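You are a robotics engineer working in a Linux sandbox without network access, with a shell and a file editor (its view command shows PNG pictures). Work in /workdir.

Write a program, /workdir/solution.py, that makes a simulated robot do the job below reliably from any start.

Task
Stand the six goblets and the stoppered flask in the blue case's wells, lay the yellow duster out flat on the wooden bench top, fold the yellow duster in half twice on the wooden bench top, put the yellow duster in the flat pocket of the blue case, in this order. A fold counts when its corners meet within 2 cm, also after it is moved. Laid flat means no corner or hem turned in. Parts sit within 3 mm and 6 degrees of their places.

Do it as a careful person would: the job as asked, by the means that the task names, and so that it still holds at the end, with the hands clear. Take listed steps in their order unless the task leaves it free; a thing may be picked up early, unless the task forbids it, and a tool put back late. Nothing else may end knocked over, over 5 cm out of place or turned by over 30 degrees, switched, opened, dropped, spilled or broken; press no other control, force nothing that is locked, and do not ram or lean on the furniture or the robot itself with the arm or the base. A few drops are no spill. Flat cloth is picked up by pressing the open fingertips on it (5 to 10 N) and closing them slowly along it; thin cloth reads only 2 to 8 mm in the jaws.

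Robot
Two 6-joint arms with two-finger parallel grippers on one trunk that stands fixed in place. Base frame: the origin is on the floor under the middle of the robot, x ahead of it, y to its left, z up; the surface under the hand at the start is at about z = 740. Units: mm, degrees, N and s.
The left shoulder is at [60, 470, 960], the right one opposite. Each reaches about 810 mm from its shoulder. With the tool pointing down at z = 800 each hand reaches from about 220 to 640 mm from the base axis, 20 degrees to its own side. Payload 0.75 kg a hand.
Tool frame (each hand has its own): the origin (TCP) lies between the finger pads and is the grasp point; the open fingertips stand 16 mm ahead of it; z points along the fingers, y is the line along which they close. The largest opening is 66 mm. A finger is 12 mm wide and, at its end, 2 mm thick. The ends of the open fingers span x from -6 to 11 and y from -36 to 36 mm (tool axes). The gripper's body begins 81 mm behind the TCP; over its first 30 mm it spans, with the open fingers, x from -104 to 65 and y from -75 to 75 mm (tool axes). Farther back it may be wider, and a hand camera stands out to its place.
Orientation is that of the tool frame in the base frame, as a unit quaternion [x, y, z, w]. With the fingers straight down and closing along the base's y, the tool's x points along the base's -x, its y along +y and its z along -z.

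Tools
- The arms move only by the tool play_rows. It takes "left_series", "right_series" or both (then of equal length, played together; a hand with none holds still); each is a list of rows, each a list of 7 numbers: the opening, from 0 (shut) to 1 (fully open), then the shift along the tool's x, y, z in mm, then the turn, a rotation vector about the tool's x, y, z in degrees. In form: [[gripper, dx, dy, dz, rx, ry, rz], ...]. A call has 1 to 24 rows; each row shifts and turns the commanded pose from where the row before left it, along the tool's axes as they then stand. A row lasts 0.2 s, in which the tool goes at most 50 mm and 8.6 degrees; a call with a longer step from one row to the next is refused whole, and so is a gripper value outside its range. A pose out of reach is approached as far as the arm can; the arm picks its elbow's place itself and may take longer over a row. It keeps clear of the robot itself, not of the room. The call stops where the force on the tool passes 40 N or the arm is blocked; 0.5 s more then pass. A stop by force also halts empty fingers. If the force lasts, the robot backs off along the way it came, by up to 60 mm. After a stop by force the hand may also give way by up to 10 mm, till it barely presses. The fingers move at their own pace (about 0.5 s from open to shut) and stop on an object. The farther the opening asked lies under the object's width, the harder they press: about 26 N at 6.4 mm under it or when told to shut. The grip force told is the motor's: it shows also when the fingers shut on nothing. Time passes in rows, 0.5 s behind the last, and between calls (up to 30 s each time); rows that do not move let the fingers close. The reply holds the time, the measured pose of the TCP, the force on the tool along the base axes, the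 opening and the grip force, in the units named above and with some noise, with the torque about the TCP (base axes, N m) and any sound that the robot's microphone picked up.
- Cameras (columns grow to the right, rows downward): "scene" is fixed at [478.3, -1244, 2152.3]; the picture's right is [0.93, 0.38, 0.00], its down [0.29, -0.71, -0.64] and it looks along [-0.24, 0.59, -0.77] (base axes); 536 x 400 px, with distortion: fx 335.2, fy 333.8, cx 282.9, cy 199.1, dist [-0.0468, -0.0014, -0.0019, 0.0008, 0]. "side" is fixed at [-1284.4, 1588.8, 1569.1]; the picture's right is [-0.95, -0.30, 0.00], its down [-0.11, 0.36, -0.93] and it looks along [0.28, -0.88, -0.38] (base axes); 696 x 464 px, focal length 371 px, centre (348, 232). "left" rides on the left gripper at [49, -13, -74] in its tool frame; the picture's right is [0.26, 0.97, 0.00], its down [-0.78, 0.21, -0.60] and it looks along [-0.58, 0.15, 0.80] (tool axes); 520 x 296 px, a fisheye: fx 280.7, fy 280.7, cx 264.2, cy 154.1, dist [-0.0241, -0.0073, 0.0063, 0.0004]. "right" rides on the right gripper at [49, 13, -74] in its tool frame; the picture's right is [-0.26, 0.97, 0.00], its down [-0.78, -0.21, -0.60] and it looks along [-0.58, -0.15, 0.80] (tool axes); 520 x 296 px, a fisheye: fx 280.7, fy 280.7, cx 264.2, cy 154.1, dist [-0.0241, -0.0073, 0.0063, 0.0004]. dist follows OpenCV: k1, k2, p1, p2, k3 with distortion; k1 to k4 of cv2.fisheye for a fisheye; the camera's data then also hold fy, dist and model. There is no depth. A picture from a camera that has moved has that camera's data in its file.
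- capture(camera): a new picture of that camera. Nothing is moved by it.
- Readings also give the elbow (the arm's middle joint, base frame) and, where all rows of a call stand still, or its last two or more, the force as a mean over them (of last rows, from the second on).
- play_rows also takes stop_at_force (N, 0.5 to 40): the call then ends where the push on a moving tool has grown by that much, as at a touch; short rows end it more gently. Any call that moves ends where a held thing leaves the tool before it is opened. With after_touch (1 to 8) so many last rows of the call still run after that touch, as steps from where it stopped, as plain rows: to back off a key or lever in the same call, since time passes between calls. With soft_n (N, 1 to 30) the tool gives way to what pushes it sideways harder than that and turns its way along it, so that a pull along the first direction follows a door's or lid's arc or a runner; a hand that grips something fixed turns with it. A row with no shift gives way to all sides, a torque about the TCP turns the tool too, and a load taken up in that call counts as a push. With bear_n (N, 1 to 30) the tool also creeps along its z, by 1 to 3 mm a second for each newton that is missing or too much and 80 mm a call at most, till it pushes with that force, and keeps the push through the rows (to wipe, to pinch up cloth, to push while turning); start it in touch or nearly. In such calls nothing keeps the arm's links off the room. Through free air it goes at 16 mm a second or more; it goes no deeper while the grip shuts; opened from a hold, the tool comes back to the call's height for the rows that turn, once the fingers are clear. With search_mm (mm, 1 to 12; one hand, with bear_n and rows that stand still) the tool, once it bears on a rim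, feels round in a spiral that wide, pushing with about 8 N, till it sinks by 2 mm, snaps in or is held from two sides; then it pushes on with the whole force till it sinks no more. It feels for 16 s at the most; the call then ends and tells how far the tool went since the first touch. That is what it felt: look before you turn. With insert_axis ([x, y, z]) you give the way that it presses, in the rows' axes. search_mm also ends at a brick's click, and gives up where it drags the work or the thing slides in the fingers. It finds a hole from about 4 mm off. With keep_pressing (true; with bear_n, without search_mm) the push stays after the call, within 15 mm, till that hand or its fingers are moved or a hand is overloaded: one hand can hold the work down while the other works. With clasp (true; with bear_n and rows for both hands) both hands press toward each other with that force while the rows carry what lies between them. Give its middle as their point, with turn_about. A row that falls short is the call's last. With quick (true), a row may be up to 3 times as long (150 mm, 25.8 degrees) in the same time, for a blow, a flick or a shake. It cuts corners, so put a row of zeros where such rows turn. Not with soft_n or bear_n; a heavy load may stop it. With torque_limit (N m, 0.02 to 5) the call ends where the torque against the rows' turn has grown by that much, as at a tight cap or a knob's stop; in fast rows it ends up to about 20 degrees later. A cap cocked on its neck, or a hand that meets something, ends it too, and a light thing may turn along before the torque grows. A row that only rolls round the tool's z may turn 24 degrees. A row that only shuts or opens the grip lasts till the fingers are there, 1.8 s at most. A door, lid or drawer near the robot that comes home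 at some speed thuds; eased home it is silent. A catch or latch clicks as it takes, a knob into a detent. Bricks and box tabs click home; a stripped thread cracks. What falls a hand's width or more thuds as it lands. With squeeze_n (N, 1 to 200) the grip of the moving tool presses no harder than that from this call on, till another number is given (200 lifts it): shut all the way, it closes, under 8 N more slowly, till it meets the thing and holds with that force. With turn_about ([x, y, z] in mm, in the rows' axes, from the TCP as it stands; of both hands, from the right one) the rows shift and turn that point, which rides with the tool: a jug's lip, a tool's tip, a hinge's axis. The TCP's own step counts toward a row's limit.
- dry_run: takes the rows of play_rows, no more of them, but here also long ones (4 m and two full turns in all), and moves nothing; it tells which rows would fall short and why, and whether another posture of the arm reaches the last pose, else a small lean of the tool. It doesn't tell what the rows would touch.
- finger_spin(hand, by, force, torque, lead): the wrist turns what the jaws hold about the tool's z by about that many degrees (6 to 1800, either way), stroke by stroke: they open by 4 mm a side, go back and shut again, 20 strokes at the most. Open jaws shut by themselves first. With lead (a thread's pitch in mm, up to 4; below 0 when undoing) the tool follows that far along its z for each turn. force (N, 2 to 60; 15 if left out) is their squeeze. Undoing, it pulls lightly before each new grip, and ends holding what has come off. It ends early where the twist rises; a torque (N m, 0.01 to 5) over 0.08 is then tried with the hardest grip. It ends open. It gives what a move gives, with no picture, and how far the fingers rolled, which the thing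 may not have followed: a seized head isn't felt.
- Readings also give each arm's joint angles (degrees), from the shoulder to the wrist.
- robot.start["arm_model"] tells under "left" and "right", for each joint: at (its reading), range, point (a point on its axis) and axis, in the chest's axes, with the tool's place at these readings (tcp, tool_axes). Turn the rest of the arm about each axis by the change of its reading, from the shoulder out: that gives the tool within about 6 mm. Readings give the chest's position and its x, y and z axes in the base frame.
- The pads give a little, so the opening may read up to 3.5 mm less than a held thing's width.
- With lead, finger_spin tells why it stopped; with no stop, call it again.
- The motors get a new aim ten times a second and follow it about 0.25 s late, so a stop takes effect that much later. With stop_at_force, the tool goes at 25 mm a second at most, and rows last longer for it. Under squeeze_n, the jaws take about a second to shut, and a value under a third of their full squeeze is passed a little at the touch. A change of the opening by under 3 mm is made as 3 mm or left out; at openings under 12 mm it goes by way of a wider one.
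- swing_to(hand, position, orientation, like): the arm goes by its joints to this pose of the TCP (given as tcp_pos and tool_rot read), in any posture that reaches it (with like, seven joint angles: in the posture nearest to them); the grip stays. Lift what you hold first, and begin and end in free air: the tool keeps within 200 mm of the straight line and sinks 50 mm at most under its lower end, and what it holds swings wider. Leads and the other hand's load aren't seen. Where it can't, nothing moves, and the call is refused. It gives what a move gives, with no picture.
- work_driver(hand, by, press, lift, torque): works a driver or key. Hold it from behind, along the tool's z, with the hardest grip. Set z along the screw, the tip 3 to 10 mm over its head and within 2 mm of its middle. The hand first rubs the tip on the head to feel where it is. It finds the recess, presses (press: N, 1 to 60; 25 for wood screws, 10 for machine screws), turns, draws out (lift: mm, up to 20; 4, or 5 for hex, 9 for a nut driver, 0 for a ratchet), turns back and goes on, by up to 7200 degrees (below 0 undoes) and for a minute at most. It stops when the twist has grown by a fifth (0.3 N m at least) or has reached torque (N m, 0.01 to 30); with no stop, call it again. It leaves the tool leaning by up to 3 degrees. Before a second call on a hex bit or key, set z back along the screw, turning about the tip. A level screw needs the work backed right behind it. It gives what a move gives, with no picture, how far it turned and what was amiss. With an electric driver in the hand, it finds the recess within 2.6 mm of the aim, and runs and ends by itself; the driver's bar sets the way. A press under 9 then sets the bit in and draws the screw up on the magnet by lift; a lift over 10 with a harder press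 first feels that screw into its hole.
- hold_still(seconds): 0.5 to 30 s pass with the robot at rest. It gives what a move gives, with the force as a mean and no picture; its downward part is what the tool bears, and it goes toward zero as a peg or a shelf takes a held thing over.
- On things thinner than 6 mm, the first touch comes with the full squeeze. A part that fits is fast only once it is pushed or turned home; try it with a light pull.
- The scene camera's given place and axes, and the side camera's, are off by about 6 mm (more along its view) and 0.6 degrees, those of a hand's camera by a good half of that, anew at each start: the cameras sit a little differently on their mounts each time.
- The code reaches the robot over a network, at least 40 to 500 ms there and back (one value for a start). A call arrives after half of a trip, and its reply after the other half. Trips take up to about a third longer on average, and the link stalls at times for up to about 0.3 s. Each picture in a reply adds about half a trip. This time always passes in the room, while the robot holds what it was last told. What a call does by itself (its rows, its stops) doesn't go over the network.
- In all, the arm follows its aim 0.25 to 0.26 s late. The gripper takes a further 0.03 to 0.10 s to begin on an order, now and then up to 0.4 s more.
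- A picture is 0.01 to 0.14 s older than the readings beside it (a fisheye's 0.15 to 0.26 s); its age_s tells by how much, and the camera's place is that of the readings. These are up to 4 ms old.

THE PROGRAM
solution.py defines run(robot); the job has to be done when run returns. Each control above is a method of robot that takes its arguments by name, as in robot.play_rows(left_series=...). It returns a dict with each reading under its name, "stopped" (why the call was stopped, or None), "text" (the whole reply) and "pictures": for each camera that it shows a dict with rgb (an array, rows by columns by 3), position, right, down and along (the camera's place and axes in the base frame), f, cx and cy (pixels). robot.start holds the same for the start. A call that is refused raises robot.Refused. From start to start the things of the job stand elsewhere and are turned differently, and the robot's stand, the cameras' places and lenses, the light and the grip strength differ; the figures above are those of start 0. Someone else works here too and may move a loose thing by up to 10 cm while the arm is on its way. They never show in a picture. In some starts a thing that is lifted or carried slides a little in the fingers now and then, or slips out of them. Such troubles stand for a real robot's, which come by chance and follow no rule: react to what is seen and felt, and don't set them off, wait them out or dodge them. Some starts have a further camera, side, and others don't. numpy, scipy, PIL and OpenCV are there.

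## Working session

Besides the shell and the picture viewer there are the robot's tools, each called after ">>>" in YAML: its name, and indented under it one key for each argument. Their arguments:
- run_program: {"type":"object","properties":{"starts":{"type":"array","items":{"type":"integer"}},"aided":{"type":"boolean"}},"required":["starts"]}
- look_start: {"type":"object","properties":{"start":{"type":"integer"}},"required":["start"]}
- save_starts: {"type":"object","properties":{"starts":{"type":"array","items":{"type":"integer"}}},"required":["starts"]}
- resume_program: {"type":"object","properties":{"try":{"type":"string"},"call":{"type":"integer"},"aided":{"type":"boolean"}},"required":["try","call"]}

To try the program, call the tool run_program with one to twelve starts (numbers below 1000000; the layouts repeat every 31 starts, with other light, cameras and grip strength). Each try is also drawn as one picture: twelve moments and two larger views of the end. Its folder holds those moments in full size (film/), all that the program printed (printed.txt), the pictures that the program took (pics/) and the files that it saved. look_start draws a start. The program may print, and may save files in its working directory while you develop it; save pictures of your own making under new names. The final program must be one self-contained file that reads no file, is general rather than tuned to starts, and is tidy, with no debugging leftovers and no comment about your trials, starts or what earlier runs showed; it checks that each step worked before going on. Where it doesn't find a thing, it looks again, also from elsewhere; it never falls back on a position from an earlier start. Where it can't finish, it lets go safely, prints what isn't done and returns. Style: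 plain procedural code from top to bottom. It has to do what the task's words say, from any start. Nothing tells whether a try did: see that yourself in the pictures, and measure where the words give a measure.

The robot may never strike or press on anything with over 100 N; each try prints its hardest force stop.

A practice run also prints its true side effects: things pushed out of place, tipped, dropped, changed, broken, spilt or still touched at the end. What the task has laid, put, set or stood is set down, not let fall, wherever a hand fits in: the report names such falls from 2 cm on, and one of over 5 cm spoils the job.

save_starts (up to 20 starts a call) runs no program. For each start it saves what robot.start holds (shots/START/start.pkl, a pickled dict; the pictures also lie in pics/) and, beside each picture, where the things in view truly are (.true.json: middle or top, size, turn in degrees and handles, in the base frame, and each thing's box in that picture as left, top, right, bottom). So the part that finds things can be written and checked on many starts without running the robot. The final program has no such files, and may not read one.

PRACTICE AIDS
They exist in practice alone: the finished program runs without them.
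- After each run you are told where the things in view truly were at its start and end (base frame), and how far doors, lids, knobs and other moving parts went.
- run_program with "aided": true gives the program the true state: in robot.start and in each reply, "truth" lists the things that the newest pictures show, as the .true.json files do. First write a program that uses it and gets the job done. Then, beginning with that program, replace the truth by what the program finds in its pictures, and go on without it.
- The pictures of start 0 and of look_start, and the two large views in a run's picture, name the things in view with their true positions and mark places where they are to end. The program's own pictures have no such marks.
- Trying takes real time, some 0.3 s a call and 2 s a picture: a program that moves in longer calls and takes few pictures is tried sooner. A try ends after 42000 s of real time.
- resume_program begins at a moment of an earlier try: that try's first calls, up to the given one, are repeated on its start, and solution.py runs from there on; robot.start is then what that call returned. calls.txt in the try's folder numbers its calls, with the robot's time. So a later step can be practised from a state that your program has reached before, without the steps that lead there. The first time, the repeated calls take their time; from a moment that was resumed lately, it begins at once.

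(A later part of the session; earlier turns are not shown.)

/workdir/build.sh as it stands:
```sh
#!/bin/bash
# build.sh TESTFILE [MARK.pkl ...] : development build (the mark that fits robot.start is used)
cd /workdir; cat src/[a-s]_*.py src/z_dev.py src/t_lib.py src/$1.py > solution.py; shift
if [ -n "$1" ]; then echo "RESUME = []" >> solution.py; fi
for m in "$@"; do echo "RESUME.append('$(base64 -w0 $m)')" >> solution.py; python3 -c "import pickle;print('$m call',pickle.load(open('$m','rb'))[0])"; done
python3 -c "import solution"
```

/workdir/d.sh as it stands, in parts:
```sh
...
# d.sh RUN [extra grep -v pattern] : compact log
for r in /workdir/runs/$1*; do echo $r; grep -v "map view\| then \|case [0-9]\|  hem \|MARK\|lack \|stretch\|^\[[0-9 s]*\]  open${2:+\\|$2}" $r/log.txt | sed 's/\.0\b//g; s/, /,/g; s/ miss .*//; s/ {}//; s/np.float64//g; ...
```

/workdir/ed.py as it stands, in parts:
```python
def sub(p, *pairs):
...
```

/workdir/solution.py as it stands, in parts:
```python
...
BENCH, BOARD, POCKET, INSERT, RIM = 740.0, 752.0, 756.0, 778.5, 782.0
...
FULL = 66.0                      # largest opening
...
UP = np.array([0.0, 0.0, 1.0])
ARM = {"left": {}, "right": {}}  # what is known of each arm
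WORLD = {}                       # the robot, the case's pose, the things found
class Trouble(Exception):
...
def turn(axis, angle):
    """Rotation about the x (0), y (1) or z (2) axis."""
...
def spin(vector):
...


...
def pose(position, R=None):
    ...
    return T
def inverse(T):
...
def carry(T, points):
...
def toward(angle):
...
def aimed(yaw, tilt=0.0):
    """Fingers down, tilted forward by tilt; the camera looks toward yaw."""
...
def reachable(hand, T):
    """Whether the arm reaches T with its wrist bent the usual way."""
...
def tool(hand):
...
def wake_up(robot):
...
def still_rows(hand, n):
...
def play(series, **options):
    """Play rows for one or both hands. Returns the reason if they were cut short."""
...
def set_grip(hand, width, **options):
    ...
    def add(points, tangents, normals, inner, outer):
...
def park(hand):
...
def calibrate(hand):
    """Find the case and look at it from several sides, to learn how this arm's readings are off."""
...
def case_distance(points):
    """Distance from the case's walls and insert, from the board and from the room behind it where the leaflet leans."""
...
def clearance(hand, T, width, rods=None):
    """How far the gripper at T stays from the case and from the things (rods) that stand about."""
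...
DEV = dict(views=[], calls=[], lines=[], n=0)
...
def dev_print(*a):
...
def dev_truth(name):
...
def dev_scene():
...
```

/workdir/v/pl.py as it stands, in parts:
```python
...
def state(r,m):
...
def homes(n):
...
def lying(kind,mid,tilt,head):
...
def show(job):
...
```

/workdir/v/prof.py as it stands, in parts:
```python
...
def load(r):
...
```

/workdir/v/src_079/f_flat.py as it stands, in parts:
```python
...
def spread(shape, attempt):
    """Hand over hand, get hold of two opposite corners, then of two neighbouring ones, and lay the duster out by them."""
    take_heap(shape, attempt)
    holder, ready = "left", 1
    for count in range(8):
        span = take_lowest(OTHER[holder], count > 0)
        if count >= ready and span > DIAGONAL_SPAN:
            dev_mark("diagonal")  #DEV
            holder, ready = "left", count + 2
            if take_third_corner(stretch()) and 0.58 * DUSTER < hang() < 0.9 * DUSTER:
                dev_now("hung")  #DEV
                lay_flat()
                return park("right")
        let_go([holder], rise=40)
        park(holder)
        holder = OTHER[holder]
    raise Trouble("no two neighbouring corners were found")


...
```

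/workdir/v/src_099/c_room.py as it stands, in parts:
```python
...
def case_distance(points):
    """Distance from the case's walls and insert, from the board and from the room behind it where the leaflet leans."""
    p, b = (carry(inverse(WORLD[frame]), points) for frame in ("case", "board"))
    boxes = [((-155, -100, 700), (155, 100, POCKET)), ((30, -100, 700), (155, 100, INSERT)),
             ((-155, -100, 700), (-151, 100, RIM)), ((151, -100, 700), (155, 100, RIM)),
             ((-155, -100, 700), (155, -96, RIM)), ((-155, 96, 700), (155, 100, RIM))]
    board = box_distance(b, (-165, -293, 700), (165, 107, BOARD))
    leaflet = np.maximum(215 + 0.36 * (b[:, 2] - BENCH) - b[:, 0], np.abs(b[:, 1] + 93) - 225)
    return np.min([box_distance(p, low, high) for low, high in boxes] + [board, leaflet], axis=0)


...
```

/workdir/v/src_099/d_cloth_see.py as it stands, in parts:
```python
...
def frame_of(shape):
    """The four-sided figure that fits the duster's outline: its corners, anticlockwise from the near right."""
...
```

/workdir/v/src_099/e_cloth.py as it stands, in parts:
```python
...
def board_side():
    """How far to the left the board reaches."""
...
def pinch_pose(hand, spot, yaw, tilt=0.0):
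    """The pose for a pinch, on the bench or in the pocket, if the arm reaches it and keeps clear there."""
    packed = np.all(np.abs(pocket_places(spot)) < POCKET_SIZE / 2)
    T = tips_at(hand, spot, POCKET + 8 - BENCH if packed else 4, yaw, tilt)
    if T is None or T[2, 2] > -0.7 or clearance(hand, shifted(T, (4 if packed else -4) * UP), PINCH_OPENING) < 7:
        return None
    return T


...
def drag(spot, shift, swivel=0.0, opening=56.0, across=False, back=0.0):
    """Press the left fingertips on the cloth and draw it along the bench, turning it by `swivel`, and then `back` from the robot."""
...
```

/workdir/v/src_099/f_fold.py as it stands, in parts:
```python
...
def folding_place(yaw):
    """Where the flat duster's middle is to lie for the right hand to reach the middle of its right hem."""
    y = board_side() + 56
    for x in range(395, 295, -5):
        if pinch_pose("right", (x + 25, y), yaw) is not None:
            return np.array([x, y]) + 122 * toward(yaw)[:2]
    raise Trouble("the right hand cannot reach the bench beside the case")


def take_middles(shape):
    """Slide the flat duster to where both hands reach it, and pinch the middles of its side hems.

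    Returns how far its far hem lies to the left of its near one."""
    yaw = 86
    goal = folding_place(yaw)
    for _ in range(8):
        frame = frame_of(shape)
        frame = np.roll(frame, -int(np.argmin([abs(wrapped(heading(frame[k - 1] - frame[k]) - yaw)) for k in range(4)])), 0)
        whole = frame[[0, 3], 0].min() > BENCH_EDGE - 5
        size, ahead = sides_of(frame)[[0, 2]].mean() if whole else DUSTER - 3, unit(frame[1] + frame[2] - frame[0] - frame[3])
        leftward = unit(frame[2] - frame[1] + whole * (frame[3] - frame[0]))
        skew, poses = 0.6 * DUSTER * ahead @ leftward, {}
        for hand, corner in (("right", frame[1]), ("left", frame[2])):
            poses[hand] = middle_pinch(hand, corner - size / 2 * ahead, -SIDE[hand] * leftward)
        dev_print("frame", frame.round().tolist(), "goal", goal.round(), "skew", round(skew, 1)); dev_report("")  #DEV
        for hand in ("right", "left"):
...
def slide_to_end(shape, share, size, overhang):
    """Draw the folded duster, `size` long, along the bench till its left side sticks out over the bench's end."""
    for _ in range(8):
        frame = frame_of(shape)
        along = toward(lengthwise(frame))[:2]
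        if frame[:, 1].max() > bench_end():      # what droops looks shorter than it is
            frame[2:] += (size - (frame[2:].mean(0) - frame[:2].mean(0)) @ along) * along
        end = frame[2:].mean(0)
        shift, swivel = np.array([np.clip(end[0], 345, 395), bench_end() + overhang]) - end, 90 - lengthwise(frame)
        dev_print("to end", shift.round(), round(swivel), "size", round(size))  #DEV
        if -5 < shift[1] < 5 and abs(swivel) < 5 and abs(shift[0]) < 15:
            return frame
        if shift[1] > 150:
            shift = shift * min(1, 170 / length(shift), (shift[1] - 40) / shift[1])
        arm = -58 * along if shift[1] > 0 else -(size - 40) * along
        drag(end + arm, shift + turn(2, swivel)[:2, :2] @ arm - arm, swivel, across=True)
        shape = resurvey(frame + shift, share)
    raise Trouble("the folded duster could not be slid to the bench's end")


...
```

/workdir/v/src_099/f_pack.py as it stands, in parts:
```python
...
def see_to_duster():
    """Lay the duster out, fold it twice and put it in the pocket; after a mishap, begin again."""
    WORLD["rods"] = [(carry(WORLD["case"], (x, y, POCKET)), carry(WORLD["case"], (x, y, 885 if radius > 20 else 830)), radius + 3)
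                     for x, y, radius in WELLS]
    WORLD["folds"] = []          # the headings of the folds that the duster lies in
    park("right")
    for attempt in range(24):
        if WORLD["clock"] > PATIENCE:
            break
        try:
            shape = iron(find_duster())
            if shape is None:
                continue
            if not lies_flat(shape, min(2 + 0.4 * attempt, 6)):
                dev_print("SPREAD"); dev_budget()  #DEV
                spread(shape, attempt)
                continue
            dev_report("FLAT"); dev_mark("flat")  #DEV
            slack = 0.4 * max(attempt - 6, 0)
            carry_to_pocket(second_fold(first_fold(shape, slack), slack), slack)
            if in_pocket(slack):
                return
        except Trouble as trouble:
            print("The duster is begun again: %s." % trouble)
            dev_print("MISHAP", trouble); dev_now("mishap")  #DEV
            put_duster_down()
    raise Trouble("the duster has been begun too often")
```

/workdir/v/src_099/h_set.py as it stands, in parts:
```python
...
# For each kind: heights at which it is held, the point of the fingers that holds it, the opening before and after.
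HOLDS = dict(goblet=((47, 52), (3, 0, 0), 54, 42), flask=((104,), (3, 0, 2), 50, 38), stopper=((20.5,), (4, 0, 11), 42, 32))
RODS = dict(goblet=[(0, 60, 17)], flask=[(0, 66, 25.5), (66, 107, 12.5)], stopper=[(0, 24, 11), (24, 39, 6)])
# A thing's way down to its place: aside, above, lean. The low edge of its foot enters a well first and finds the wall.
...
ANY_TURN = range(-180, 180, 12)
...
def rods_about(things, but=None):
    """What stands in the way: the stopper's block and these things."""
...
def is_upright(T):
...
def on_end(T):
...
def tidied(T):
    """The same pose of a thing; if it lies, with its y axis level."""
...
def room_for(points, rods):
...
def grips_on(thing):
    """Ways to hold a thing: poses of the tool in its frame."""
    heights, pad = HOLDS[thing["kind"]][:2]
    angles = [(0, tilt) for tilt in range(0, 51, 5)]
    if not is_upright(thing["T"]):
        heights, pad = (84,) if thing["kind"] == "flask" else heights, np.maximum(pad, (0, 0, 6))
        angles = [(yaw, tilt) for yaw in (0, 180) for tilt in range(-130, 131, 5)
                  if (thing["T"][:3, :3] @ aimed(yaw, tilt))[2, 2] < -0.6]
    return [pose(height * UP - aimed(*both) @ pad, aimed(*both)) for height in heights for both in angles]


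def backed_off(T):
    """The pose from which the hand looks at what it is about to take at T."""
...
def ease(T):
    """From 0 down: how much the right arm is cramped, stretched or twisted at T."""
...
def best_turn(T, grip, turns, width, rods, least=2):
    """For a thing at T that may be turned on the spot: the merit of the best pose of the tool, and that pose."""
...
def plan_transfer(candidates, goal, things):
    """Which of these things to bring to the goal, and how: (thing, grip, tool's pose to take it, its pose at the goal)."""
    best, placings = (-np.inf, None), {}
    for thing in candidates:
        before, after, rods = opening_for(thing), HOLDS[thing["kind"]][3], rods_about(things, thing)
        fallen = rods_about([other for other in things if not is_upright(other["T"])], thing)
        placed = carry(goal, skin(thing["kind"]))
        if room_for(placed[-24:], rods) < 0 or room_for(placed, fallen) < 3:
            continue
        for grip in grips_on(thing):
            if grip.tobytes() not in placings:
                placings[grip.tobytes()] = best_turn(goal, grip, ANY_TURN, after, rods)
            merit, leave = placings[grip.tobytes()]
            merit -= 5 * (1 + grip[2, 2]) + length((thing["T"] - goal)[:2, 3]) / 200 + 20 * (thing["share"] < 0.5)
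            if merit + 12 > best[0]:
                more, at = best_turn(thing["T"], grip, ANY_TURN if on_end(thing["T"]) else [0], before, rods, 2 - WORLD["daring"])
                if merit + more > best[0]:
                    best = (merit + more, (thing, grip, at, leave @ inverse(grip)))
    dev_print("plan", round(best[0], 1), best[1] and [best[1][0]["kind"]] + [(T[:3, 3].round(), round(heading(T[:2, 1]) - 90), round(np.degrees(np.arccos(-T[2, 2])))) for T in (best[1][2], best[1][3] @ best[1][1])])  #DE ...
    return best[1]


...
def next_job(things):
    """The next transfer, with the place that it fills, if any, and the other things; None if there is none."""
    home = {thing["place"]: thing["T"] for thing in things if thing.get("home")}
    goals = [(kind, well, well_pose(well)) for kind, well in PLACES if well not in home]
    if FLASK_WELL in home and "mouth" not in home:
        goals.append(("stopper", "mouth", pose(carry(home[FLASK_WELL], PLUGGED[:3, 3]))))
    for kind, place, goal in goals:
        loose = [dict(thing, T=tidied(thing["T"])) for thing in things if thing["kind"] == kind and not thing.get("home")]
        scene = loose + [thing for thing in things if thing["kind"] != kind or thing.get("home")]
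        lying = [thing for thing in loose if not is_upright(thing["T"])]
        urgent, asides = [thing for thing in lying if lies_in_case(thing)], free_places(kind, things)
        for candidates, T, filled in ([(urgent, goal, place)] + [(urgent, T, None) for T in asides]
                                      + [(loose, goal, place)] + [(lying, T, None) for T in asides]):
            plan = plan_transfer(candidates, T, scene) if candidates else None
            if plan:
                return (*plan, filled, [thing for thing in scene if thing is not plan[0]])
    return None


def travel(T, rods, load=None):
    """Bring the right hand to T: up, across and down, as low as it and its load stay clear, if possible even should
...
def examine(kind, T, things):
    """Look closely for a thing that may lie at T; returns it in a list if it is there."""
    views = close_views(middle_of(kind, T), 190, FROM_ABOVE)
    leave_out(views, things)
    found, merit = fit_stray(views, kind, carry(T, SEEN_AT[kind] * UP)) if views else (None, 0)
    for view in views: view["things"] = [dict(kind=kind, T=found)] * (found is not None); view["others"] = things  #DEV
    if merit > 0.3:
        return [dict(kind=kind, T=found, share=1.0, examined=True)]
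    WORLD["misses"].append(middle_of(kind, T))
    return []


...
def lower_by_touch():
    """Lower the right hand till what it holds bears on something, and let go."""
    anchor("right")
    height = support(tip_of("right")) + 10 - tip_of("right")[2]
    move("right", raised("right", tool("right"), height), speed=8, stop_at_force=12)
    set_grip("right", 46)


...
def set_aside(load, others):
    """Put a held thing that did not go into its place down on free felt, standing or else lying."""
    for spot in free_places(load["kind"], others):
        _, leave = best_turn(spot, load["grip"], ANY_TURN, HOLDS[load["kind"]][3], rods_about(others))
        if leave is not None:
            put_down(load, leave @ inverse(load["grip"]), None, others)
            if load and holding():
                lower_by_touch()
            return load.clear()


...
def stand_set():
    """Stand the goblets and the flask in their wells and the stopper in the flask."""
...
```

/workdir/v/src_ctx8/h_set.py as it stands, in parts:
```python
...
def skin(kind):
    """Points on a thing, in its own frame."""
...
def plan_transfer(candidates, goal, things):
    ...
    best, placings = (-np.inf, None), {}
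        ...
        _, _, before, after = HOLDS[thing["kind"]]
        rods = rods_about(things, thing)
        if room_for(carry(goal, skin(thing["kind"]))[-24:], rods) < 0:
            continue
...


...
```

View /workdir/v/o.png

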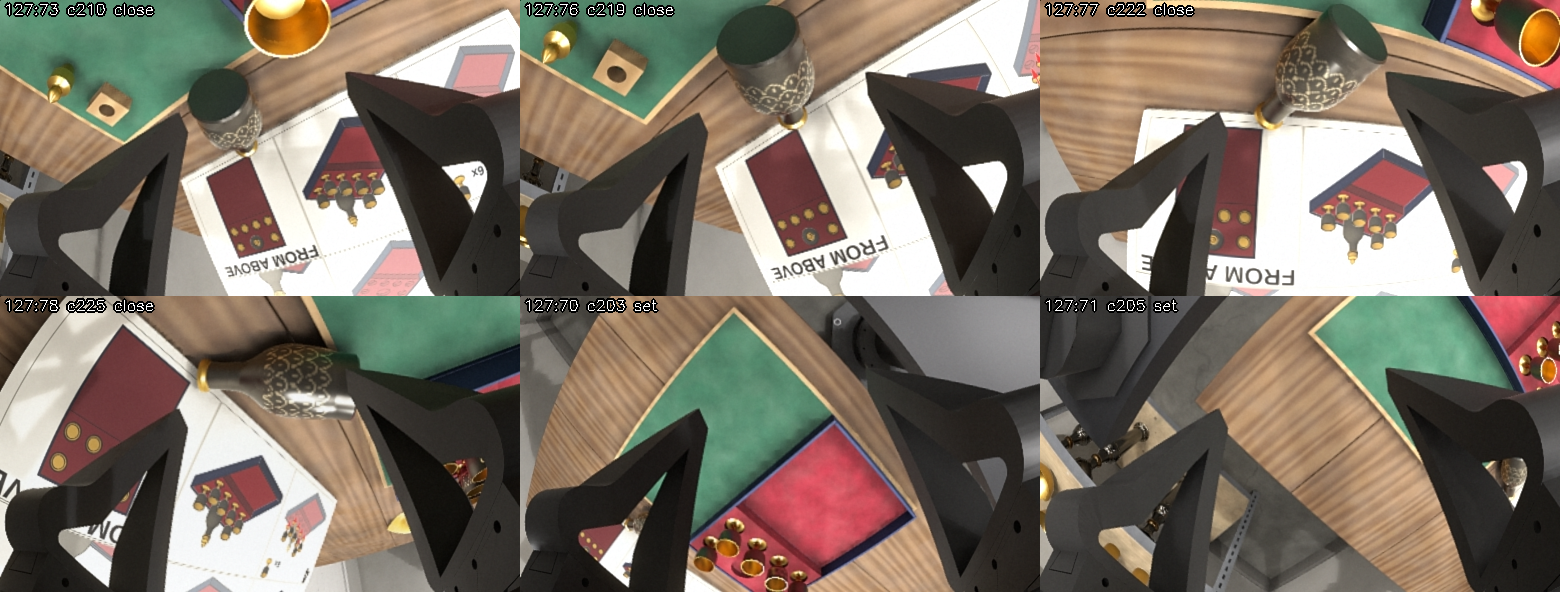

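```bash
cd /workdir && sed -n '/^def look_closely/,/^def way_down/p' src/h_set.py | grep -v "#DEV"; sed -n '/^def close_views/,/^def examine/p' src/h_set.py | grep -v "#DEV"; grep -n "HOLDS\|opening_for" src/[a-s]_*.py | cut -c1-110; sed -n '/^SHAPES/,/^def /p' src/g_set_see.py; cat src/t_drop.py; cat v/pl.py
```

```text
def look_closely(thing, at, others):
    """Look at a thing from just before the pose `at`; returns its pose, or None if it is not there."""
    kind = thing["kind"]
    ARM["right"]["grip"] = opening_for(thing)
    travel(backed_off(at), rods_about(others + [thing]))
    play({"right": still_rows("right", 1)})
    if thing.get("place") == "mouth":
        return thing["T"]
    view = snap("right")
    eye = view["T"][:3, 3]
    leave_out([view], [other for other in others if length(other["T"][:3, 3] - eye) < length(thing["T"][:3, 3] - eye)])
    T, share = fit_thing([view], kind, thing["T"], (5, 5, 1, 0.5, 0.5, 0.5) if on_end(thing["T"]) else LOOSE, 6.0)
    if kind == "stopper" and "place" not in thing or kind == "goblet" and not on_end(thing["T"]):
        anew = fit_resting([view], kind, carry(thing["T"], SEEN_AT[kind] * UP), 7.0)
        T, share = anew if anew[1] > share + (0.2 if thing.get("examined") else 0.08) else (T, share + 0.08)
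    if "place" in thing:
        T, share = max((T, share), fit_thing([view], kind, thing["T"], (4, 4, 3, 8, 8, 1), 6.0), key=lambda fit: fit[1])
    return tidied(T) if share > 0.4 else None


def take(kind, T, at, planned):
    """Close the fingers at `at` on the thing at T; returns the pose of the tool in its frame, or None."""
    why = move("right", at, speed=12, rest=1)
    if length(gap(tool("right"), at)[:3]) > 1.5 and not why:
        why = move("right", at, rest=1)
    if why or length(gap(tool("right"), at)[:3]) > 5:
        return None
    held = inverse(tool("right")) @ T
    held[1, 3] -= carry(held, HOLDS[kind][0][0] * UP)[1]
    set_grip("right", 0)
    grip = inverse(held)
    return pose([0, 0, 0], turn(2, heading(planned[:2, 1]) - heading(grip[:2, 1]))) @ grip if holding() else None


def holding():
    return ARM["right"]["width"] > 12


def firmly_held(load):
    """Whether the held thing lies well on the pads, so that the fingers can press it down."""
    heights, pad = HOLDS[load["kind"]][:2]
    return length(carry(load["grip"], np.array(pad, float)) - heights[0] * UP) < 6 and load["grip"][2, 2] < -0.55


def see_held(load, others):
    """Look at the held thing and note how it lies in the fingers now; returns the picture, or None if it does not show."""
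    view, kind = snap("right"), load["kind"]
    hand = view["T"] @ inverse(mount("right"))
    held = hand @ inverse(load["grip"])

    def fit(guess, spread):
        T, share = fit_thing([view], kind, guess, spread, 5.0)
        return T, share * min(len(edges_in_view(view, kind, T)[0]) / len(edges_in_view(view, kind, held)[0]), 1)

    T, share = fit(held, (2, 2, 3, 4, 4, 1))
    if share < 0.52:
        guesses = [hand @ pose(np.add(HOLDS[kind][1], (x, 0, z)), turn(1, angle) @ load["grip"][:3, :3].T) @ pose(-HOLDS[kind][0][0] * UP)
                   for angle, x, z in product(range(-63, 64, 9), range(-8, 9, 4), range(-16, 29, 4))]
        guesses.sort(key=lambda guess: -find_thing_edges(view, kind, guess, 2.0)[3].sum())
        slid = max((fit(guess, (3, 3, 3, 5, 5, 1)) for guess in guesses[:14]), key=lambda found: found[1])
        T, share = slid if slid[1] > max(share + 0.18, 0.5) else (T if share > 0.33 else held, share)
    load["grip"] = inverse(T) @ hand
    leave_out([view], [dict(kind=kind, T=T)])
    view["hidden"] = thing_shadow(view, others + [dict(kind=kind, T=T)]) | finger_shadow(view)
    return view if share > 0.17 else None


def way_down(goal, grip, way, side):
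def close_views(spot, nearest, tilts):
    """Pictures of a spot from near by and from three sides."""
    views = []
    ARM["right"]["grip"] = FULL
    for yaw in bearing("right", spot) + np.array([-50, 0, 50]):
        poses = (viewpoint(spot, yaw, distance, tilts) for distance in range(nearest, 300, 20))
        at = next((P for P in poses if ease(P) > -6 and clearance("right", P, FULL) > 18), None)
        if at is not None:
            travel(at, WORLD["rods"])
            play({"right": still_rows("right", 1)})
            views.append(snap("right"))
            follow_case(views[-1], 0.3)
    return views


def examine(kind, T, things):
src/h_set.py:6:HOLDS = dict(goblet=((47, 52), (3, 0, 0), 54, 42), flask=((104,), (3, 0, 2), 50, 38), stopper=(
src/h_set.py:47:def opening_for(thing):
src/h_set.py:49:    return HOLDS[thing["kind"]][2] - 9 * (not is_upright(thing["T"])) - min(WORLD["daring"], 4
src/h_set.py:58:    heights, pad = HOLDS[thing["kind"]][:2]
src/h_set.py:100:        before, after, rods = opening_for(thing), HOLDS[thing["kind"]][3], rods_about(things,
src/h_set.py:266:    ARM["right"]["grip"] = opening_for(thing)
src/h_set.py:293:    held[1, 3] -= carry(held, HOLDS[kind][0][0] * UP)[1]
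src/h_set.py:306:    heights, pad = HOLDS[load["kind"]][:2]
src/h_set.py:322:        guesses = [hand @ pose(np.add(HOLDS[kind][1], (x, 0, z)), turn(1, angle) @ load["grip
src/h_set.py:345:        room = min(min(clearance("right", P, HOLDS[kind][3] - 8, rods), room_for(carry(P @ in
src/h_set.py:415:            _, leave = best_turn(goal, load["grip"], ANY_TURN, HOLDS[kind][3], rods)
src/h_set.py:434:            set_grip("right", HOLDS[kind][3])
src/h_set.py:451:    set_grip("right", HOLDS["stopper"][3])
src/h_set.py:457:        _, leave = best_turn(spot, load["grip"], ANY_TURN, HOLDS[load["kind"]][3], rods_about
src/h_set.py:500:        set_grip("right", opening_for(thing))
SHAPES = dict(
    goblet=np.array([(0, 0, 1), (0, 14.9, 1), (3.5, 14.9, 1), (6.5, 7.5, 1), (10, 4.2, 1), (14, 3.8, 1), (20, 5, 1),
                     (23, 4.2, 1), (27, 7.5, 0), (29.5, 12, 0), (35, 15.2, 0), (45, 16.4, 0), (60, 16.9, 1), (60, 0, 1)]),
    flask=np.array([(0, 0, 0), (0, 22.5, 0), (20, 24.3, 0), (40, 25.4, 0), (50, 24.5, 0), (58, 22, 0), (65, 18, 0),
                    (72, 13, 0), (78, 10.3, 0), (90, 9.6, 0), (102, 10, 1), (104, 12.3, 1), (107, 12.3, 1), (107, 0, 1)]),
    stopper=np.array([(0, 0, 1), (0, 5.3, 1), (3, 6.6, 1), (12, 6.7, 1), (12, 11, 1), (23, 11, 1), (26.5, 4.2, 1),
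                      (28.5, 5.3, 1), (31.5, 5.8, 1), (35, 4.3, 1), (39.7, 0, 1)]))
HEIGHT = {kind: shape[-1, 0] for kind, shape in SHAPES.items()}
RADIUS = {kind: shape[:, 1].max() for kind, shape in SHAPES.items()}
SEEN_AT = dict(goblet=8, flask=36, stopper=19)   # the height of the part by which a fallen thing is found
END_FOR_END = pose(35 * UP, turn(1, 180))        # the stopper turned over about its collar
WELL_FLOOR = 768.0
BLOCK = (115, -243)              # the stopper's wooden block, in the board's frame


def brassiness(view):
def main(robot):
    """Let some goblets fall over on purpose, in and beside the case, then do the set."""
    DEV["until"] = 1300
    wake_up(robot)
    park("left"); calibrate("right")
    rng = np.random.default_rng(int(abs(robot.start["left_tcp_pos"][0]) * 1000) % 100000)
    global put_down
    real, plan = put_down, {int(rng.integers(0, 3)), int(rng.integers(3, 6))}
    count = [0]

    def faulty(load, goal, place, others):
        count[0] += 1
        if count[0] - 1 not in plan or not place or load["kind"] != "goblet":
            return real(load, goal, place, others)
        rods = rods_about(others)
        for _ in range(200):
            spot = carry(WORLD["case"], [rng.uniform(-60, 130), rng.uniform(-135, 70), 0]); spot[2] = max(supports(spot)) + 22
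            if support(spot) == BOARD: spot[2] += 8
            G = pose(spot, turn(2, rng.uniform(0, 360)) @ turn(1, 42) @ turn(2, rng.uniform(0, 360)))
            T = G @ load["grip"]
            if ease(T) > -4 and reachable("right", backed_off(T)) and clearance("right", T, 50, rods) > 8 and room_for(carry(G, skin("goblet")), rods) > 12 and case_distance(carry(G, skin("goblet"))).min() > 4:
                break
        travel(T, rods, carry(inverse(load["grip"]), skin("goblet")))
        load.clear(); set_grip("right", 50); play({"right": still_rows("right", 5)})
        dev_scene(); dev_print("DROPPED at", carry(inverse(WORLD["case"]), spot).round(), [(np.round(carry(dev_map(), x["centre"])).tolist(), x["tilt"]) for x in dev_truth("small goblet") if x.get("tilt", 0) > 9])

    put_down = faulty
    stand_set()
# offline planner coverage for fallen things
from prof import *
import pickle, time
def state(r,m):
    n,arm,world=pickle.load(open(f'/workdir/runs/{r}/mark_{m}.pkl','rb'))
    for h in ARM: ARM[h].update(arm[h])
    WORLD.clear(); WORLD.update(world); WORLD['in vain']=[]; WORLD['misses']=[]
import solution as S
S.dev_print=lambda *a: None
def homes(n):
    return [dict(kind=k,T=well_pose(w),share=1.0,place=w,home=True) for k,w in PLACES[:n]]
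def lying(kind,mid,tilt,head):
    return dict(kind=kind,T=pose(mid,turn(2,head)@turn(1,tilt))@pose(-HEIGHT[kind]/2*UP),share=1.0,examined=True)
def show(job):
    if not job: return None
    thing,grip,at,goal,place,_=job
    return (place, 'at tilt',round(np.degrees(np.arccos(-at[2,2]))),'goal tilt',round(np.degrees(np.arccos(-(goal@grip)[2,2]))),'up' if is_upright(goal) else 'lying')
if __name__=="__main__":
    for r,th,n in (('094_start69',lying('goblet',(313,-265,782),180,0),5),('094_start78',lying('goblet',(549,-238,782),180,0),5),
                   ('094_start78',lying('flask',(598,-192,786),77,95),6),('094_start76',lying('stopper',(645,-214,751),90,26),7)):
        state(r,'set9'); t=time.time(); print(r,th['kind'],show(next_job(homes(n)+[th])),round(time.time()-t,1))
        th['T']=tidied(th['T']); rods=rods_about(homes(n))
        for g in grips_on(th):
            m,at=best_turn(th['T'],g,ANY_TURN if on_end(th['T']) else [0],opening_for(th),rods)
            P=th['T']@g
            print('   grip',g[:3,3].round(),round(np.degrees(np.arccos(-g[2,2]))),'merit',round(m,1),'ease',round(ease(P),1),'room',round(clearance('right',P,opening_for(th),rods),1))
```

```bash
cd /workdir && sed -n '/^def support(/,/^def find_standing/p' src/g_set_see.py | grep -v "#DEV"; sed -n '/^def brassiness/,/^def pewter/p' src/g_set_see.py; sed -n '/^def fit_thing/,/^def /p' src/g_set_see.py
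```

```text
def support(spot):
    """The height of what lies under a spot."""
    x, y, _ = carry(inverse(WORLD["case"]), [spot[0], spot[1], 0])
    if abs(x) < 155 and abs(y) < 100:
        return POCKET if x < 30 else INSERT
    x, y, _ = carry(inverse(WORLD["board"]), [spot[0], spot[1], 0])
    return BOARD if abs(x) < 166 and -294 < y < 108 else BENCH


def supports(spot):
    """The heights of what may lie under a spot that is known within a few millimetres."""
    return {support(spot + 7 * toward(angle)) for angle in range(0, 360, 90)}


def standing(spot, level):
    return pose([spot[0], spot[1], level])


UPRIGHT = (5, 5, 0.3, 0.3, 0.3, 0.3)


def patches_on(views, level, radius, shown=brassiness):
    """The places on a level where all pictures show a patch of metal that wide, with their scores, the best first."""
    grid = carry(WORLD["board"], level_grid(-215, 290, -430, 150, level, 2.0))
    seen = np.array([sample(shown(view), project(view, grid), np.nan) for view in views])
    total, count = np.nansum(seen, axis=0), np.float32((~np.isnan(seen)).sum(0))
    inner, outer = (cv2.filter2D(total, -1, kernel) / (cv2.filter2D(count, -1, kernel) + 0.3 * kernel.sum())
                    for kernel in (np.float32(disk(int(r / 2))) for r in (radius, 1.7 * radius)))
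    score, spots = inner - outer, []
    while score.max() > 0.12 and len(spots) < 14:
        spots.append((score.max(), grid[np.unravel_index(score.argmax(), score.shape)]))
        score[np.linalg.norm(grid - spots[-1][1], axis=-1) < 22] = 0
    return spots


def leave_out(views, things):
    """From now on, pay no heed to the pixels of these things in the pictures."""
    for view in views:
        view["brass"] = np.where(thing_shadow(view, things), np.nan, brassiness(view)).astype(np.float32)


def resting_poses(kind, spot):
    """The ways a thing can lie, or the stopper stand, with its brass about a spot."""
    level = support(spot)
    if length((spot - carry(WORLD["board"], [*BLOCK, 0]))[:2]) < 20:
        return [standing(carry(WORLD["board"], [*BLOCK, 0]), level + 2)] * (kind == "stopper")
    rests = dict(goblet=[(88, 15.2)], stopper=[(66, 12), (90, 11), (117, 11)])[kind]
    poses = [pose([spot[0], spot[1], level + height], turn(2, yaw) @ turn(1, tilt)) @ pose(-SEEN_AT[kind] * UP)
             for tilt, height in rests for yaw in range(0, 360, 15)]
    return poses + [standing(spot, level)] * (kind == "stopper")


def match_thing(views, kind, T, shifts):
    """How well a thing's outline suits the pictures at the best of these shifts, and its pose there."""
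    total, count = np.zeros(len(shifts)), np.zeros(len(shifts))
    for view in views:
        _, at, n, golden = edges_in_view(view, kind, T)
        middle = middle_of(kind, T)
        moved = at + (project(view, middle + shifts) - project(view, middle))[:, None]
        step = max(1.4 * pixels_a_mm(view, middle), 1.5) * n
        for shown, use in ((brassiness(view), golden), (pewter(view) if kind == "flask" else foreground(view), slice(None))):
            contrast = sample(shown, (moved - step)[:, use], np.nan) - sample(shown, (moved + step)[:, use], np.nan)
            total += np.nansum(contrast, axis=1)
            count += (~np.isnan(contrast)).sum(1)
    score = total / (count + 20)
    return score.max(), shifted(T, shifts[score.argmax()])


def best_matches(views, kind, poses, shifts, count):
    """So many of the poses that match best, with their scores; for a lying stopper, also the best one end for end."""
    matches = sorted((match_thing(views, kind, T, shifts) for T in poses), key=lambda match: -match[0])[:count]
    if kind == "stopper" and matches[0][1][2, 2] < 0.9:
        matches.append(match_thing(views, kind, matches[0][1] @ END_FOR_END, shifts / 3))
    return matches


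def find_standing(views):
def brassiness(view):
    """1 where a pixel shows brass or a glint on it, else 0; nan where the fingers may be."""
    if "brass" not in view:
        r, g, b = np.moveaxis(cv2.GaussianBlur(view["image"], (0, 0), 0.6) + 6, -1, 0)
        golden = np.clip((np.log(g / b) - 0.5 * np.log(r / g) - 0.31) / 0.25, 0, 1) * np.clip((r - 62) / 25, 0, 1)
        _, labels, sizes, _ = cv2.connectedComponentsWithStats(np.uint8((b > 160) & (b > 0.87 * np.maximum(r, g))))
        paper = grown((sizes[labels, 4] > 900) & (labels > 0), 1)
        glint = np.clip((g - 172) / 20, 0, 1) * np.clip((1.16 - r / g) / 0.04, 0, 1) * ~paper
        view["brass"] = np.where(finger_shadow(view), np.nan, np.maximum(golden, glint) * (r > 0.95 * g)).astype(np.float32)
    return view["brass"]


def foreground(view):
    """As brassiness, but also 1 for a goblet's bowl: warm against felt and velvet, and dark against wood."""
    if "warm" not in view:
        r, g, b = np.moveaxis(cv2.GaussianBlur(view["image"], (0, 0), 0.6) + 6, -1, 0)
        board = np.zeros(r.shape, np.uint8)
        paint(board, view, carry(WORLD["board"], box_shell((-160, -288, BOARD), (160, 102, BOARD + 1), 30)))
        view["warm"] = (r > g) & (b < 1.02 * g) & ((r < 1.8 * g) | (b < 0.75 * g)) & ((board > 0) | (r < 120))
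    return np.maximum(brassiness(view), view["warm"])


def pewter(view):
def fit_thing(views, kind, guess, spread, reach=4.0):
    """Fit a thing's pose to its edges, within `spread` (mm, degrees) of a guess; with the share of edges that fit."""
    centre = pose(HEIGHT[kind] / 2 * UP)
    prior, M, share = np.diag(np.asarray(spread, float) ** -2), guess @ centre, 0.0
    for within in [mm for mm in (reach, reach / 2) if mm > 1.6] + [1.5, 1.0]:
        edges = [(view, *find_thing_edges(view, kind, M @ inverse(centre), within)) for view in views]
        expected = sum(edge[-1] for edge in edges)
        edges = [(view, points - centre[:3, 3], *rest) for view, points, *rest in edges if len(points)]
        if expected < 12 or not edges:
            return guess, 0.0

        def misses(pose_):
            return np.concatenate([((found - project(view, carry(pose_, points))) * n).sum(1) / pixels_a_mm(view, M[:3, 3])
                                   for view, points, found, n, _, _ in edges])

        weights = np.concatenate([edge[4] for edge in edges])
        pixel = np.concatenate([np.full(len(points), 1 / pixels_a_mm(view, M[:3, 3])) for view, points, *_ in edges])
        J = np.stack([(misses(M) - misses(nudged(M, 0.01 * e))) / 0.01 for e in np.eye(6)], 1)
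        scale = np.maximum(0.25 + 0.3 * pixel, within / 3.5)
        for _ in range(6):
            miss = misses(M)
            w = weights / (1 + (miss / scale) ** 2) / (2 * scale) ** 2
            M = nudged(M, np.linalg.solve(J.T @ (w[:, None] * J) + prior, J.T @ (w * miss) + prior @ gap(guess @ centre, M)))
        share = float(weights[np.abs(misses(M)) < 0.4 + 0.6 * pixel].sum() / expected)
    return M @ inverse(centre), share


def support(spot):
```

```bash
cd /workdir && cat > /tmp/e2.py <<'EOF'
from ed import sub, swap
P="src/h_set.py"
sub(P,
 ('''HOLDS = dict(goblet=((47, 52), (3, 0, 0), 54, 42), flask=((104,), (3, 0, 2), 50, 38), stopper=((20.5,), (4, 0, 11), 42, 32))
''','''# A fallen flask is held by its neck or its belly.
HOLDS = dict(goblet=((47, 52), (3, 0, 0), 54, 42), flask=((104,), (3, 0, 2), 50, 38), stopper=((20.5,), (4, 0, 11), 42, 32),
             neck=((84,), (3, 0, 6), 50, 38), belly=((40,), (3, 0, 0), FULL, FULL))
'''),
 ('''def opening_for(thing):
    """How wide the fingers open to take a thing."""
    return HOLDS[thing["kind"]][2] - 9 * (not is_upright(thing["T"])) - min(WORLD["daring"], 4)
''','''def hold_of(kind, grip):
    """The entry of HOLDS to which a grip belongs."""
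    return HOLDS[kind if kind != "flask" or grip[2, 3] > 95 else "neck" if grip[2, 3] > 65 else "belly"]


def opening_for(thing, grip):
    """How wide the fingers open to take a thing."""
    before, after = hold_of(thing["kind"], grip)[2:]
    return max(before - 9 * (not is_upright(thing["T"])) - min(WORLD["daring"], 4), after - 3)
'''),
 ('''    heights, pad = HOLDS[thing["kind"]][:2]
    angles = [(0, tilt) for tilt in range(0, 51, 5)]
    if not is_upright(thing["T"]):
        heights, pad = (84,) if thing["kind"] == "flask" else heights, np.maximum(pad, (0, 0, 6))
''','''    heights, pad = HOLDS[thing["kind"]][:2]
    holds, angles = [(heights, pad)], [(0, tilt) for tilt in range(0, 51, 5)]
    if not is_upright(thing["T"]):
        holds = [HOLDS["belly"][:2], HOLDS["neck"][:2]] if thing["kind"] == "flask" else [(heights, np.maximum(pad, (0, 0, 6)))]
'''),
 ('''aimed(*both)) for height in heights for both in angles]''','''aimed(*both))
            for heights, pad in holds for height in heights for both in angles]'''),
 ('''        before, after, rods = opening_for(thing), HOLDS[thing["kind"]][3], rods_about(things, thing)
''','''        rods = rods_about(things, thing)
'''),
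 ('''        for grip in grips_on(thing):
''','''        for grip in grips_on(thing):
            before, after = opening_for(thing, grip), hold_of(thing["kind"], grip)[3]
'''),
 ('def look_closely(thing, at, others):','def look_closely(thing, planned, at, others):'),
 ('ARM["right"]["grip"] = opening_for(thing)','ARM["right"]["grip"] = opening_for(thing, planned)'),
 ('look_closely(thing, at, others)\n','look_closely(thing, planned, at, others)\n'),
 ('carry(held, HOLDS[kind][0][0] * UP)[1]','carry(held, hold_of(kind, planned)[0][0] * UP)[1]'),
 ('''        guesses = [hand @ pose(np.add(HOLDS[kind][1], (x, 0, z)), turn(1, angle) @ load["grip"][:3, :3].T) @ pose(-HOLDS[kind][0][0] * UP)
''','''        heights, pad = hold_of(kind, load["grip"])[:2]
        guesses = [hand @ pose(np.add(pad, (x, 0, z)), turn(1, angle) @ load["grip"][:3, :3].T) @ pose(-heights[0] * UP)
'''),
 ('clearance("right", P, HOLDS[kind][3] - 8, rods)','clearance("right", P, hold_of(kind, grip)[3] - 8, rods)'),
 ('ANY_TURN, HOLDS[kind][3], rods)','ANY_TURN, hold_of(kind, grip)[3], rods)'),
 ('set_grip("right", HOLDS[kind][3])','set_grip("right", hold_of(kind, grip)[3])'),
 ('HOLDS[load["kind"]][3], rods_about(others))','hold_of(**load)[3], rods_about(others))'),
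 ('set_grip("right", opening_for(thing))','set_grip("right", opening_for(thing, planned))'),
 ('''    set_grip("right", 46)
''','''    set_grip("right", np.clip(ARM["right"]["width"] + 14, 46, FULL))
'''),
 ('    if merit > 0.3:\n','    if merit > (0.24 if kind == "flask" else 0.3):\n'),
 ('    return tidied(T) if share > 0.4 else None','    return tidied(T) if share > (0.2 if kind == "flask" and thing.get("examined") else 0.4) else None'),
)
EOF
python3 /tmp/e2.py && cat > src/t_dropflask.py <<'EOF'
def main(robot):
    """Let the flask fall over on purpose, then do the set."""
    DEV["until"] = 800
    wake_up(robot)
    park("left"); calibrate("right")
    rng = np.random.default_rng(int(abs(robot.start["left_tcp_pos"][0]) * 1000) % 100000)
    global put_down
    real, done = put_down, []

    def faulty(load, goal, place, others):
        if done or load["kind"] != "flask":
            return real(load, goal, place, others)
        done.append(1)
        rods, start = rods_about(others), (tool("right") @ inverse(load["grip"]))[:3, 3]
        for k in range(400):
            f = rng.uniform(0, 0.75)
            spot = start + f * (goal[:3, 3] - start) + np.r_[rng.uniform(-30, 10), rng.uniform(-10, 10), 0]; spot[2] = BOARD + rng.uniform(30, 100)
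            G = pose(spot, spin(24 * toward(rng.uniform(0, 360))) @ turn(2, rng.uniform(0, 360)))
            T = G @ load["grip"]
            if ease(T) > -4 and reachable("right", backed_off(T)) and clearance("right", T, 50, rods) > 8 and room_for(carry(G, skin("flask")), rods) > 10 and case_distance(carry(G, skin("flask"))).min() > 6:
                break
        travel(T, rods, carry(inverse(load["grip"]), skin("flask")))
        load.clear(); set_grip("right", 50); play({"right": still_rows("right", 8)})
        dev_scene(); dev_print("DROPPED at", spot.round(), [(x["centre"], x["tilt"], x["yaw"]) for x in dev_truth("engraved flask")])

    put_down = faulty
    stand_set()
EOF
./build.sh t_dropflask && python3 names.py solution.py; cat > v/pl3.py <<'EOF'
from pl import *
state('099_start127','set8')
for mid,tilt in (((643,-198,770),108),((640,-170,765),88),((560,-190,777),88),((520,-150,777),88),((480,-250,777),88),((400,-20,781),88)):
    print(mid)
    for head in range(-30,330,45):
        t=time.time(); job=next_job(homes(6)+[lying('flask',mid,tilt,head)])
        print('   ',head,show(job),job and job[1][2,3].round(),round(time.time()-t,1))
EOF
cd v && timeout 500 python3 pl3.py
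```

```text
unused: ['JOB', 'gripper_body']
twice: {'run'}
(643, -198, 770)
    -30 None None 21.1
    15 (None, 'at tilt', 17, 'goal tilt', 35, 'lying') 38.0 9.6
    60 None None 21.1
    105 None None 21.0
    150 None None 21.4
    195 ((118, 0), 'at tilt', 33, 'goal tilt', 75, 'up') 88.0 0.5
    240 ((118, 0), 'at tilt', 38, 'goal tilt', 70, 'up') 83.0 0.5
    285 None None 21.1
(640, -170, 765)
    -30 None None 26.2
    15 None None 26.1
    60 None None 26.0
    105 None None 26.1
    150 None None 25.8
    195 ((118, 0), 'at tilt', 28, 'goal tilt', 60, 'up') 84.0 0.8
    240 ((118, 0), 'at tilt', 43, 'goal tilt', 45, 'up') 90.0 0.8
    285 None None 25.8
(560, -190, 777)
    -30 (None, 'at tilt', 7, 'goal tilt', 95, 'up') 86.0 2.6
    15 (None, 'at tilt', 7, 'goal tilt', 95, 'up') 86.0 2.6
    60 (None, 'at tilt', 12, 'goal tilt', 100, 'up') 86.0 2.6
    105 ((118, 0), 'at tilt', 3, 'goal tilt', 85, 'up') 88.0 0.7
    150 ((118, 0), 'at tilt', 18, 'goal tilt', 70, 'up') 83.0 0.8
    195 ((118, 0), 'at tilt', 18, 'goal tilt', 70, 'up') 83.0 0.8
    240 ((118, 0), 'at tilt', 48, 'goal tilt', 40, 'up') 91.0 0.8
    285 ((118, 0), 'at tilt', 48, 'goal tilt', 40, 'up') 91.0 0.7
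(520, -150, 777)
    -30 ((118, 0), 'at tilt', 3, 'goal tilt', 85, 'up') 88.0 0.7
    15 None None 52.6
    60 (None, 'at tilt', 22, 'goal tilt', 20, 'lying') 37.0 12.6
    105 (None, 'at tilt', 8, 'goal tilt', 80, 'up') 43.0 2.6
    150 None None 54.2
    195 ((118, 0), 'at tilt', 43, 'goal tilt', 45, 'up') 90.0 0.8
    240 ((118, 0), 'at tilt', 18, 'goal tilt', 70, 'up') 83.0 0.8
    285 ((118, 0), 'at tilt', 43, 'goal tilt', 45, 'up') 90.0 0.8
(480, -250, 777)
    -30 ((118, 0), 'at tilt', 33, 'goal tilt', 55, 'up') 90.0 0.7
    15 ((118, 0), 'at tilt', 18, 'goal tilt', 70, 'up') 89.0 0.8
    60 ((118, 0), 'at tilt', 13, 'goal tilt', 75, 'up') 88.0 0.7
    105 ((118, 0), 'at tilt', 33, 'goal tilt', 55, 'up') 90.0 0.8
    150 ((118, 0), 'at tilt', 38, 'goal tilt', 50, 'up') 90.0 0.8
    195 ((118, 0), 'at tilt', 18, 'goal tilt', 70, 'up') 83.0 0.8
    240 ((118, 0), 'at tilt', 48, 'goal tilt', 40, 'up') 91.0 0.8
    285 ((118, 0), 'at tilt', 48, 'goal tilt', 40, 'up') 91.0 0.8
(400, -20, 781)
    -30 ((118, 0), 'at tilt', 18, 'goal tilt', 70, 'up') 83.0 0.7
    15 (None, 'at tilt', 7, 'goal tilt', 95, 'up') 86.0 2.6
    60 (None, 'at tilt', 7, 'goal tilt', 95, 'up') 86.0 2.5
    105 (None, 'at tilt', 2, 'goal tilt', 90, 'up') 87.0 2.6
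    150 ((118, 0), 'at tilt', 43, 'goal tilt', 45, 'up') 90.0 0.8
    195 ((118, 0), 'at tilt', 38, 'goal tilt', 50, 'up') 90.0 0.8
    240 ((118, 0), 'at tilt', 18, 'goal tilt', 70, 'up') 83.0 0.7
    285 ((118, 0), 'at tilt', 28, 'goal tilt', 60, 'up') 84.0 0.8
```

```bash
cd /workdir && cat > /tmp/e3.py <<'EOF'
from ed import sub, swap
P="src/h_set.py"
sub(P,
 ('neck=((84,), (3, 0, 6), 50, 38), belly=((40,), (3, 0, 0), FULL, FULL))','neck=((87,), (3, 0, 6), 50, 38), belly=((40,), (3, 0, 4), FULL, FULL))'),
 ('''            if merit + 12 > best[0]:
                more, at = best_turn(thing["T"], grip, ANY_TURN if on_end(thing["T"]) else [0], before, rods, 2 - WORLD["daring"])
                if merit + more > best[0]:
                    best = (merit + more, (thing, grip, at, leave @ inverse(grip)))
''','''            for roll in (0, -12, 12, -24, 24) if thing["kind"] == "flask" and not on_end(thing["T"]) else (0,):
                hold, worth = pose((0, 0, 0), turn(2, roll)) @ grip, merit - abs(roll) / 8
                if worth + 12 > best[0]:
                    more, at = best_turn(thing["T"], hold, ANY_TURN if on_end(thing["T"]) else [0], before, rods, 2 - WORLD["daring"])
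                    if worth + more > best[0]:
                        best = (worth + more, (thing, hold, at, leave @ inverse(hold)))
'''),
 ('''        for candidates, T, filled in ([(urgent, goal, place)] + [(urgent, T, None) for T in asides]
                                      + [(loose, goal, place)] + [(lying, T, None) for T in asides]):
''','''        ways = [(lying, T, None) for T in asides if kind == "flask" and is_upright(T)]
        ways += [(urgent, goal, place)] + [(urgent, T, None) for T in asides]
        ways += [(loose, goal, place)] + [(lying, T, None) for T in asides]
        for candidates, T, filled in ways:
'''),
)
EOF
python3 /tmp/e3.py && ./build.sh t_dropflask && cat > v/pl3.py <<'EOF'
from pl import *
state('099_start127','set8'); WORLD['daring']=2
for mid,tilt in (((643,-198,770),108),((640,-170,765),88)):
  for head in range(-30,330,45):
    th=lying('flask',mid,tilt,head); th['T']=tidied(th['T']); rods=rods_about(homes(6)); out=[]
    for g in grips_on(th):
      for roll in (0,-12,12,-24,24):
        h=pose((0,0,0),turn(2,roll))@g; P=th['T']@h
        if ease(P)>-99:
            m,at=best_turn(th['T'],h,[0],opening_for(th,g),rods,0)
            out.append((round(m,1),round(clearance('right',P,opening_for(th,g),rods),1),round(ease(P),1),int(g[2,3]),roll,round(np.degrees(np.arccos(-g[2,2]))),round(np.degrees(np.arccos(-P[2,2]))),reachable('right',backed_off(P))))
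    print(mid,head,len(out),str(sorted(out)[::-1][:2]).replace('np.float64',''))
EOF
cd v && timeout 500 python3 pl3.py
```

```text
(643, -198, 770) -30 34 [((6.7), 8.0, (-1.4), 40, 12, 125, 20, np.True_), ((6.0), 7.5, (-1.6), 39, 12, 130, 24, np.True_)]
(643, -198, 770) 15 23 [((11.4), 14.2, (-0.6), 39, -12, 130, 24, np.True_), ((9.4), 9.8, (-0.3), 39, 0, 130, 22, np.True_)]
(643, -198, 770) 60 31 [(-inf, -4.3, (-1.2), 41, -24, 110, 23, np.True_), (-inf, -4.4, (-0.8), 41, -24, 115, 23, np.True_)]
(643, -198, 770) 105 40 [((1.2), 2.8, (-1.6), 81, -24, 115, 23, np.True_), ((1.0), 2.6, (-1.6), 82, -24, 110, 23, np.True_)]
(643, -198, 770) 150 113 [(-inf, -0.6, (-2.0), 89, -12, 95, 18, np.True_), (-inf, -0.9, (-2.1), 88, -12, 100, 14, np.True_)]
(643, -198, 770) 195 121 [((3.2), 4.9, (-1.7), 85, -24, 80, 37, np.True_), ((2.7), 3.8, (-1.1), 84, -24, 85, 33, np.True_)]
(643, -198, 770) 240 118 [((0.6), 2.1, (-1.5), 85, 0, 80, 28, np.True_), ((0.5), 1.3, (-0.8), 84, 12, 85, 26, np.True_)]
(643, -198, 770) 285 69 [(-inf, -7.9, (-1.9), 43, 24, 80, 37, np.True_), (-inf, -8.2, (-1.9), 43, 24, 85, 33, np.True_)]
(640, -170, 765) -30 58 [((-0.7), 0.3, (-1.1), 42, 24, 100, 27, np.True_), ((-1.1), 2.9, (-4.0), 36, 12, 100, 17, np.True_)]
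(640, -170, 765) 15 70 [((11.6), 12.4, (-0.4), 41, 12, 115, 29, np.True_), ((8.6), 11.2, (-2.6), 40, 12, 120, 34, np.True_)]
(640, -170, 765) 60 66 [(-inf, -3.3, (-3.1), 36, -24, 95, 25, np.True_), (-inf, -3.5, (-3.5), 41, -24, 115, 36, np.True_)]
(640, -170, 765) 105 47 [((4.2), 5.7, (-1.5), 88, -24, 100, 27, np.True_), ((4.1), 6.4, (-2.4), 87, -24, 115, 36, np.True_)]
(640, -170, 765) 150 96 [(-inf, -0.2, (-6.1), 90, -12, 85, 12, np.True_), (-inf, -0.4, (-2.6), 90, -12, 80, 14, np.True_)]
(640, -170, 765) 195 104 [((5.7), 6.0, (-0.3), 86, -12, 65, 26, np.True_), ((5.2), 5.6, (-0.4), 86, -12, 70, 21, np.True_)]
(640, -170, 765) 240 125 [((3.2), 5.9, (-2.7), 93, 0, 45, 43, np.True_), ((2.8), 5.4, (-2.6), 93, 0, 50, 38, np.True_)]
(640, -170, 765) 285 49 [(-inf, -6.8, (-1.8), 44, 24, 65, 33, np.True_), (-inf, -7.2, (-1.8), 44, 24, 70, 30, np.True_)]
```

```bash
cd /workdir && cat > /tmp/e4.py <<'EOF'
from ed import sub, swap
sub("src/c_room.py", ('np.maximum(215 + 0.36','np.maximum(215 + 4 * WORLD["daring"] + 0.36'))
sub("src/e_cloth.py", ('PINCH_OPENING) < 7:','PINCH_OPENING) < 7 - WORLD["daring"]:'))
sub("src/f_pack.py", ('''    WORLD["folds"] = []          # the headings of the folds that the duster lies in
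''','''    WORLD.update(daring=0, folds=[])             # folds: the headings of those that the duster lies in
'''))
sub("src/f_fold.py",
 ('''    y = board_side() + 56
    for x in range(395, 295, -5):
        if pinch_pose("right", (x + 25, y), yaw) is not None:
            return np.array([x, y]) + 122 * toward(yaw)[:2]
''','''    for daring, (aside, margin), x in product(range(WORLD["daring"], 7, 2), ((56, 25), (46, 15)), range(395, 305, -5)):
        WORLD["daring"] = daring
        if pinch_pose("right", (x + margin, board_side() + aside), yaw) is not None:
            return np.array([x, board_side() + aside]) + 122 * toward(yaw)[:2]
'''),
 ('''    for _ in range(8):
        frame = frame_of(shape)
        frame = np.roll(''','''    for count in range(8):
        WORLD["daring"] = min(WORLD["daring"] + 2 * (count > 2), 6)
        frame = frame_of(shape)
        frame = np.roll('''),
 ('''    for _ in range(8):
        frame = frame_of(shape)
        along =''','''    for count in range(9):
        frame = frame_of(shape)
        along ='''),
 ('if -5 < shift[1] < 5 and abs(swivel) < 5 and','if max(abs(shift[1]), abs(swivel)) < max(5, 3.5 + 0.7 * count) and'),
 ('''        drag(end + arm, shift + turn(2, swivel)[:2, :2] @ arm - arm, swivel, across=True)
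''','''        lost = np.array([0, -4 * (-12 < shift[1] < -4)])        # of a short stroke back, in the joints' friction
        drag(end + arm, shift + lost + turn(2, swivel)[:2, :2] @ arm - arm, swivel, across=True)
'''))
EOF
python3 /tmp/e4.py && ./build.sh t_dropflask
```

```text
(no output)
```

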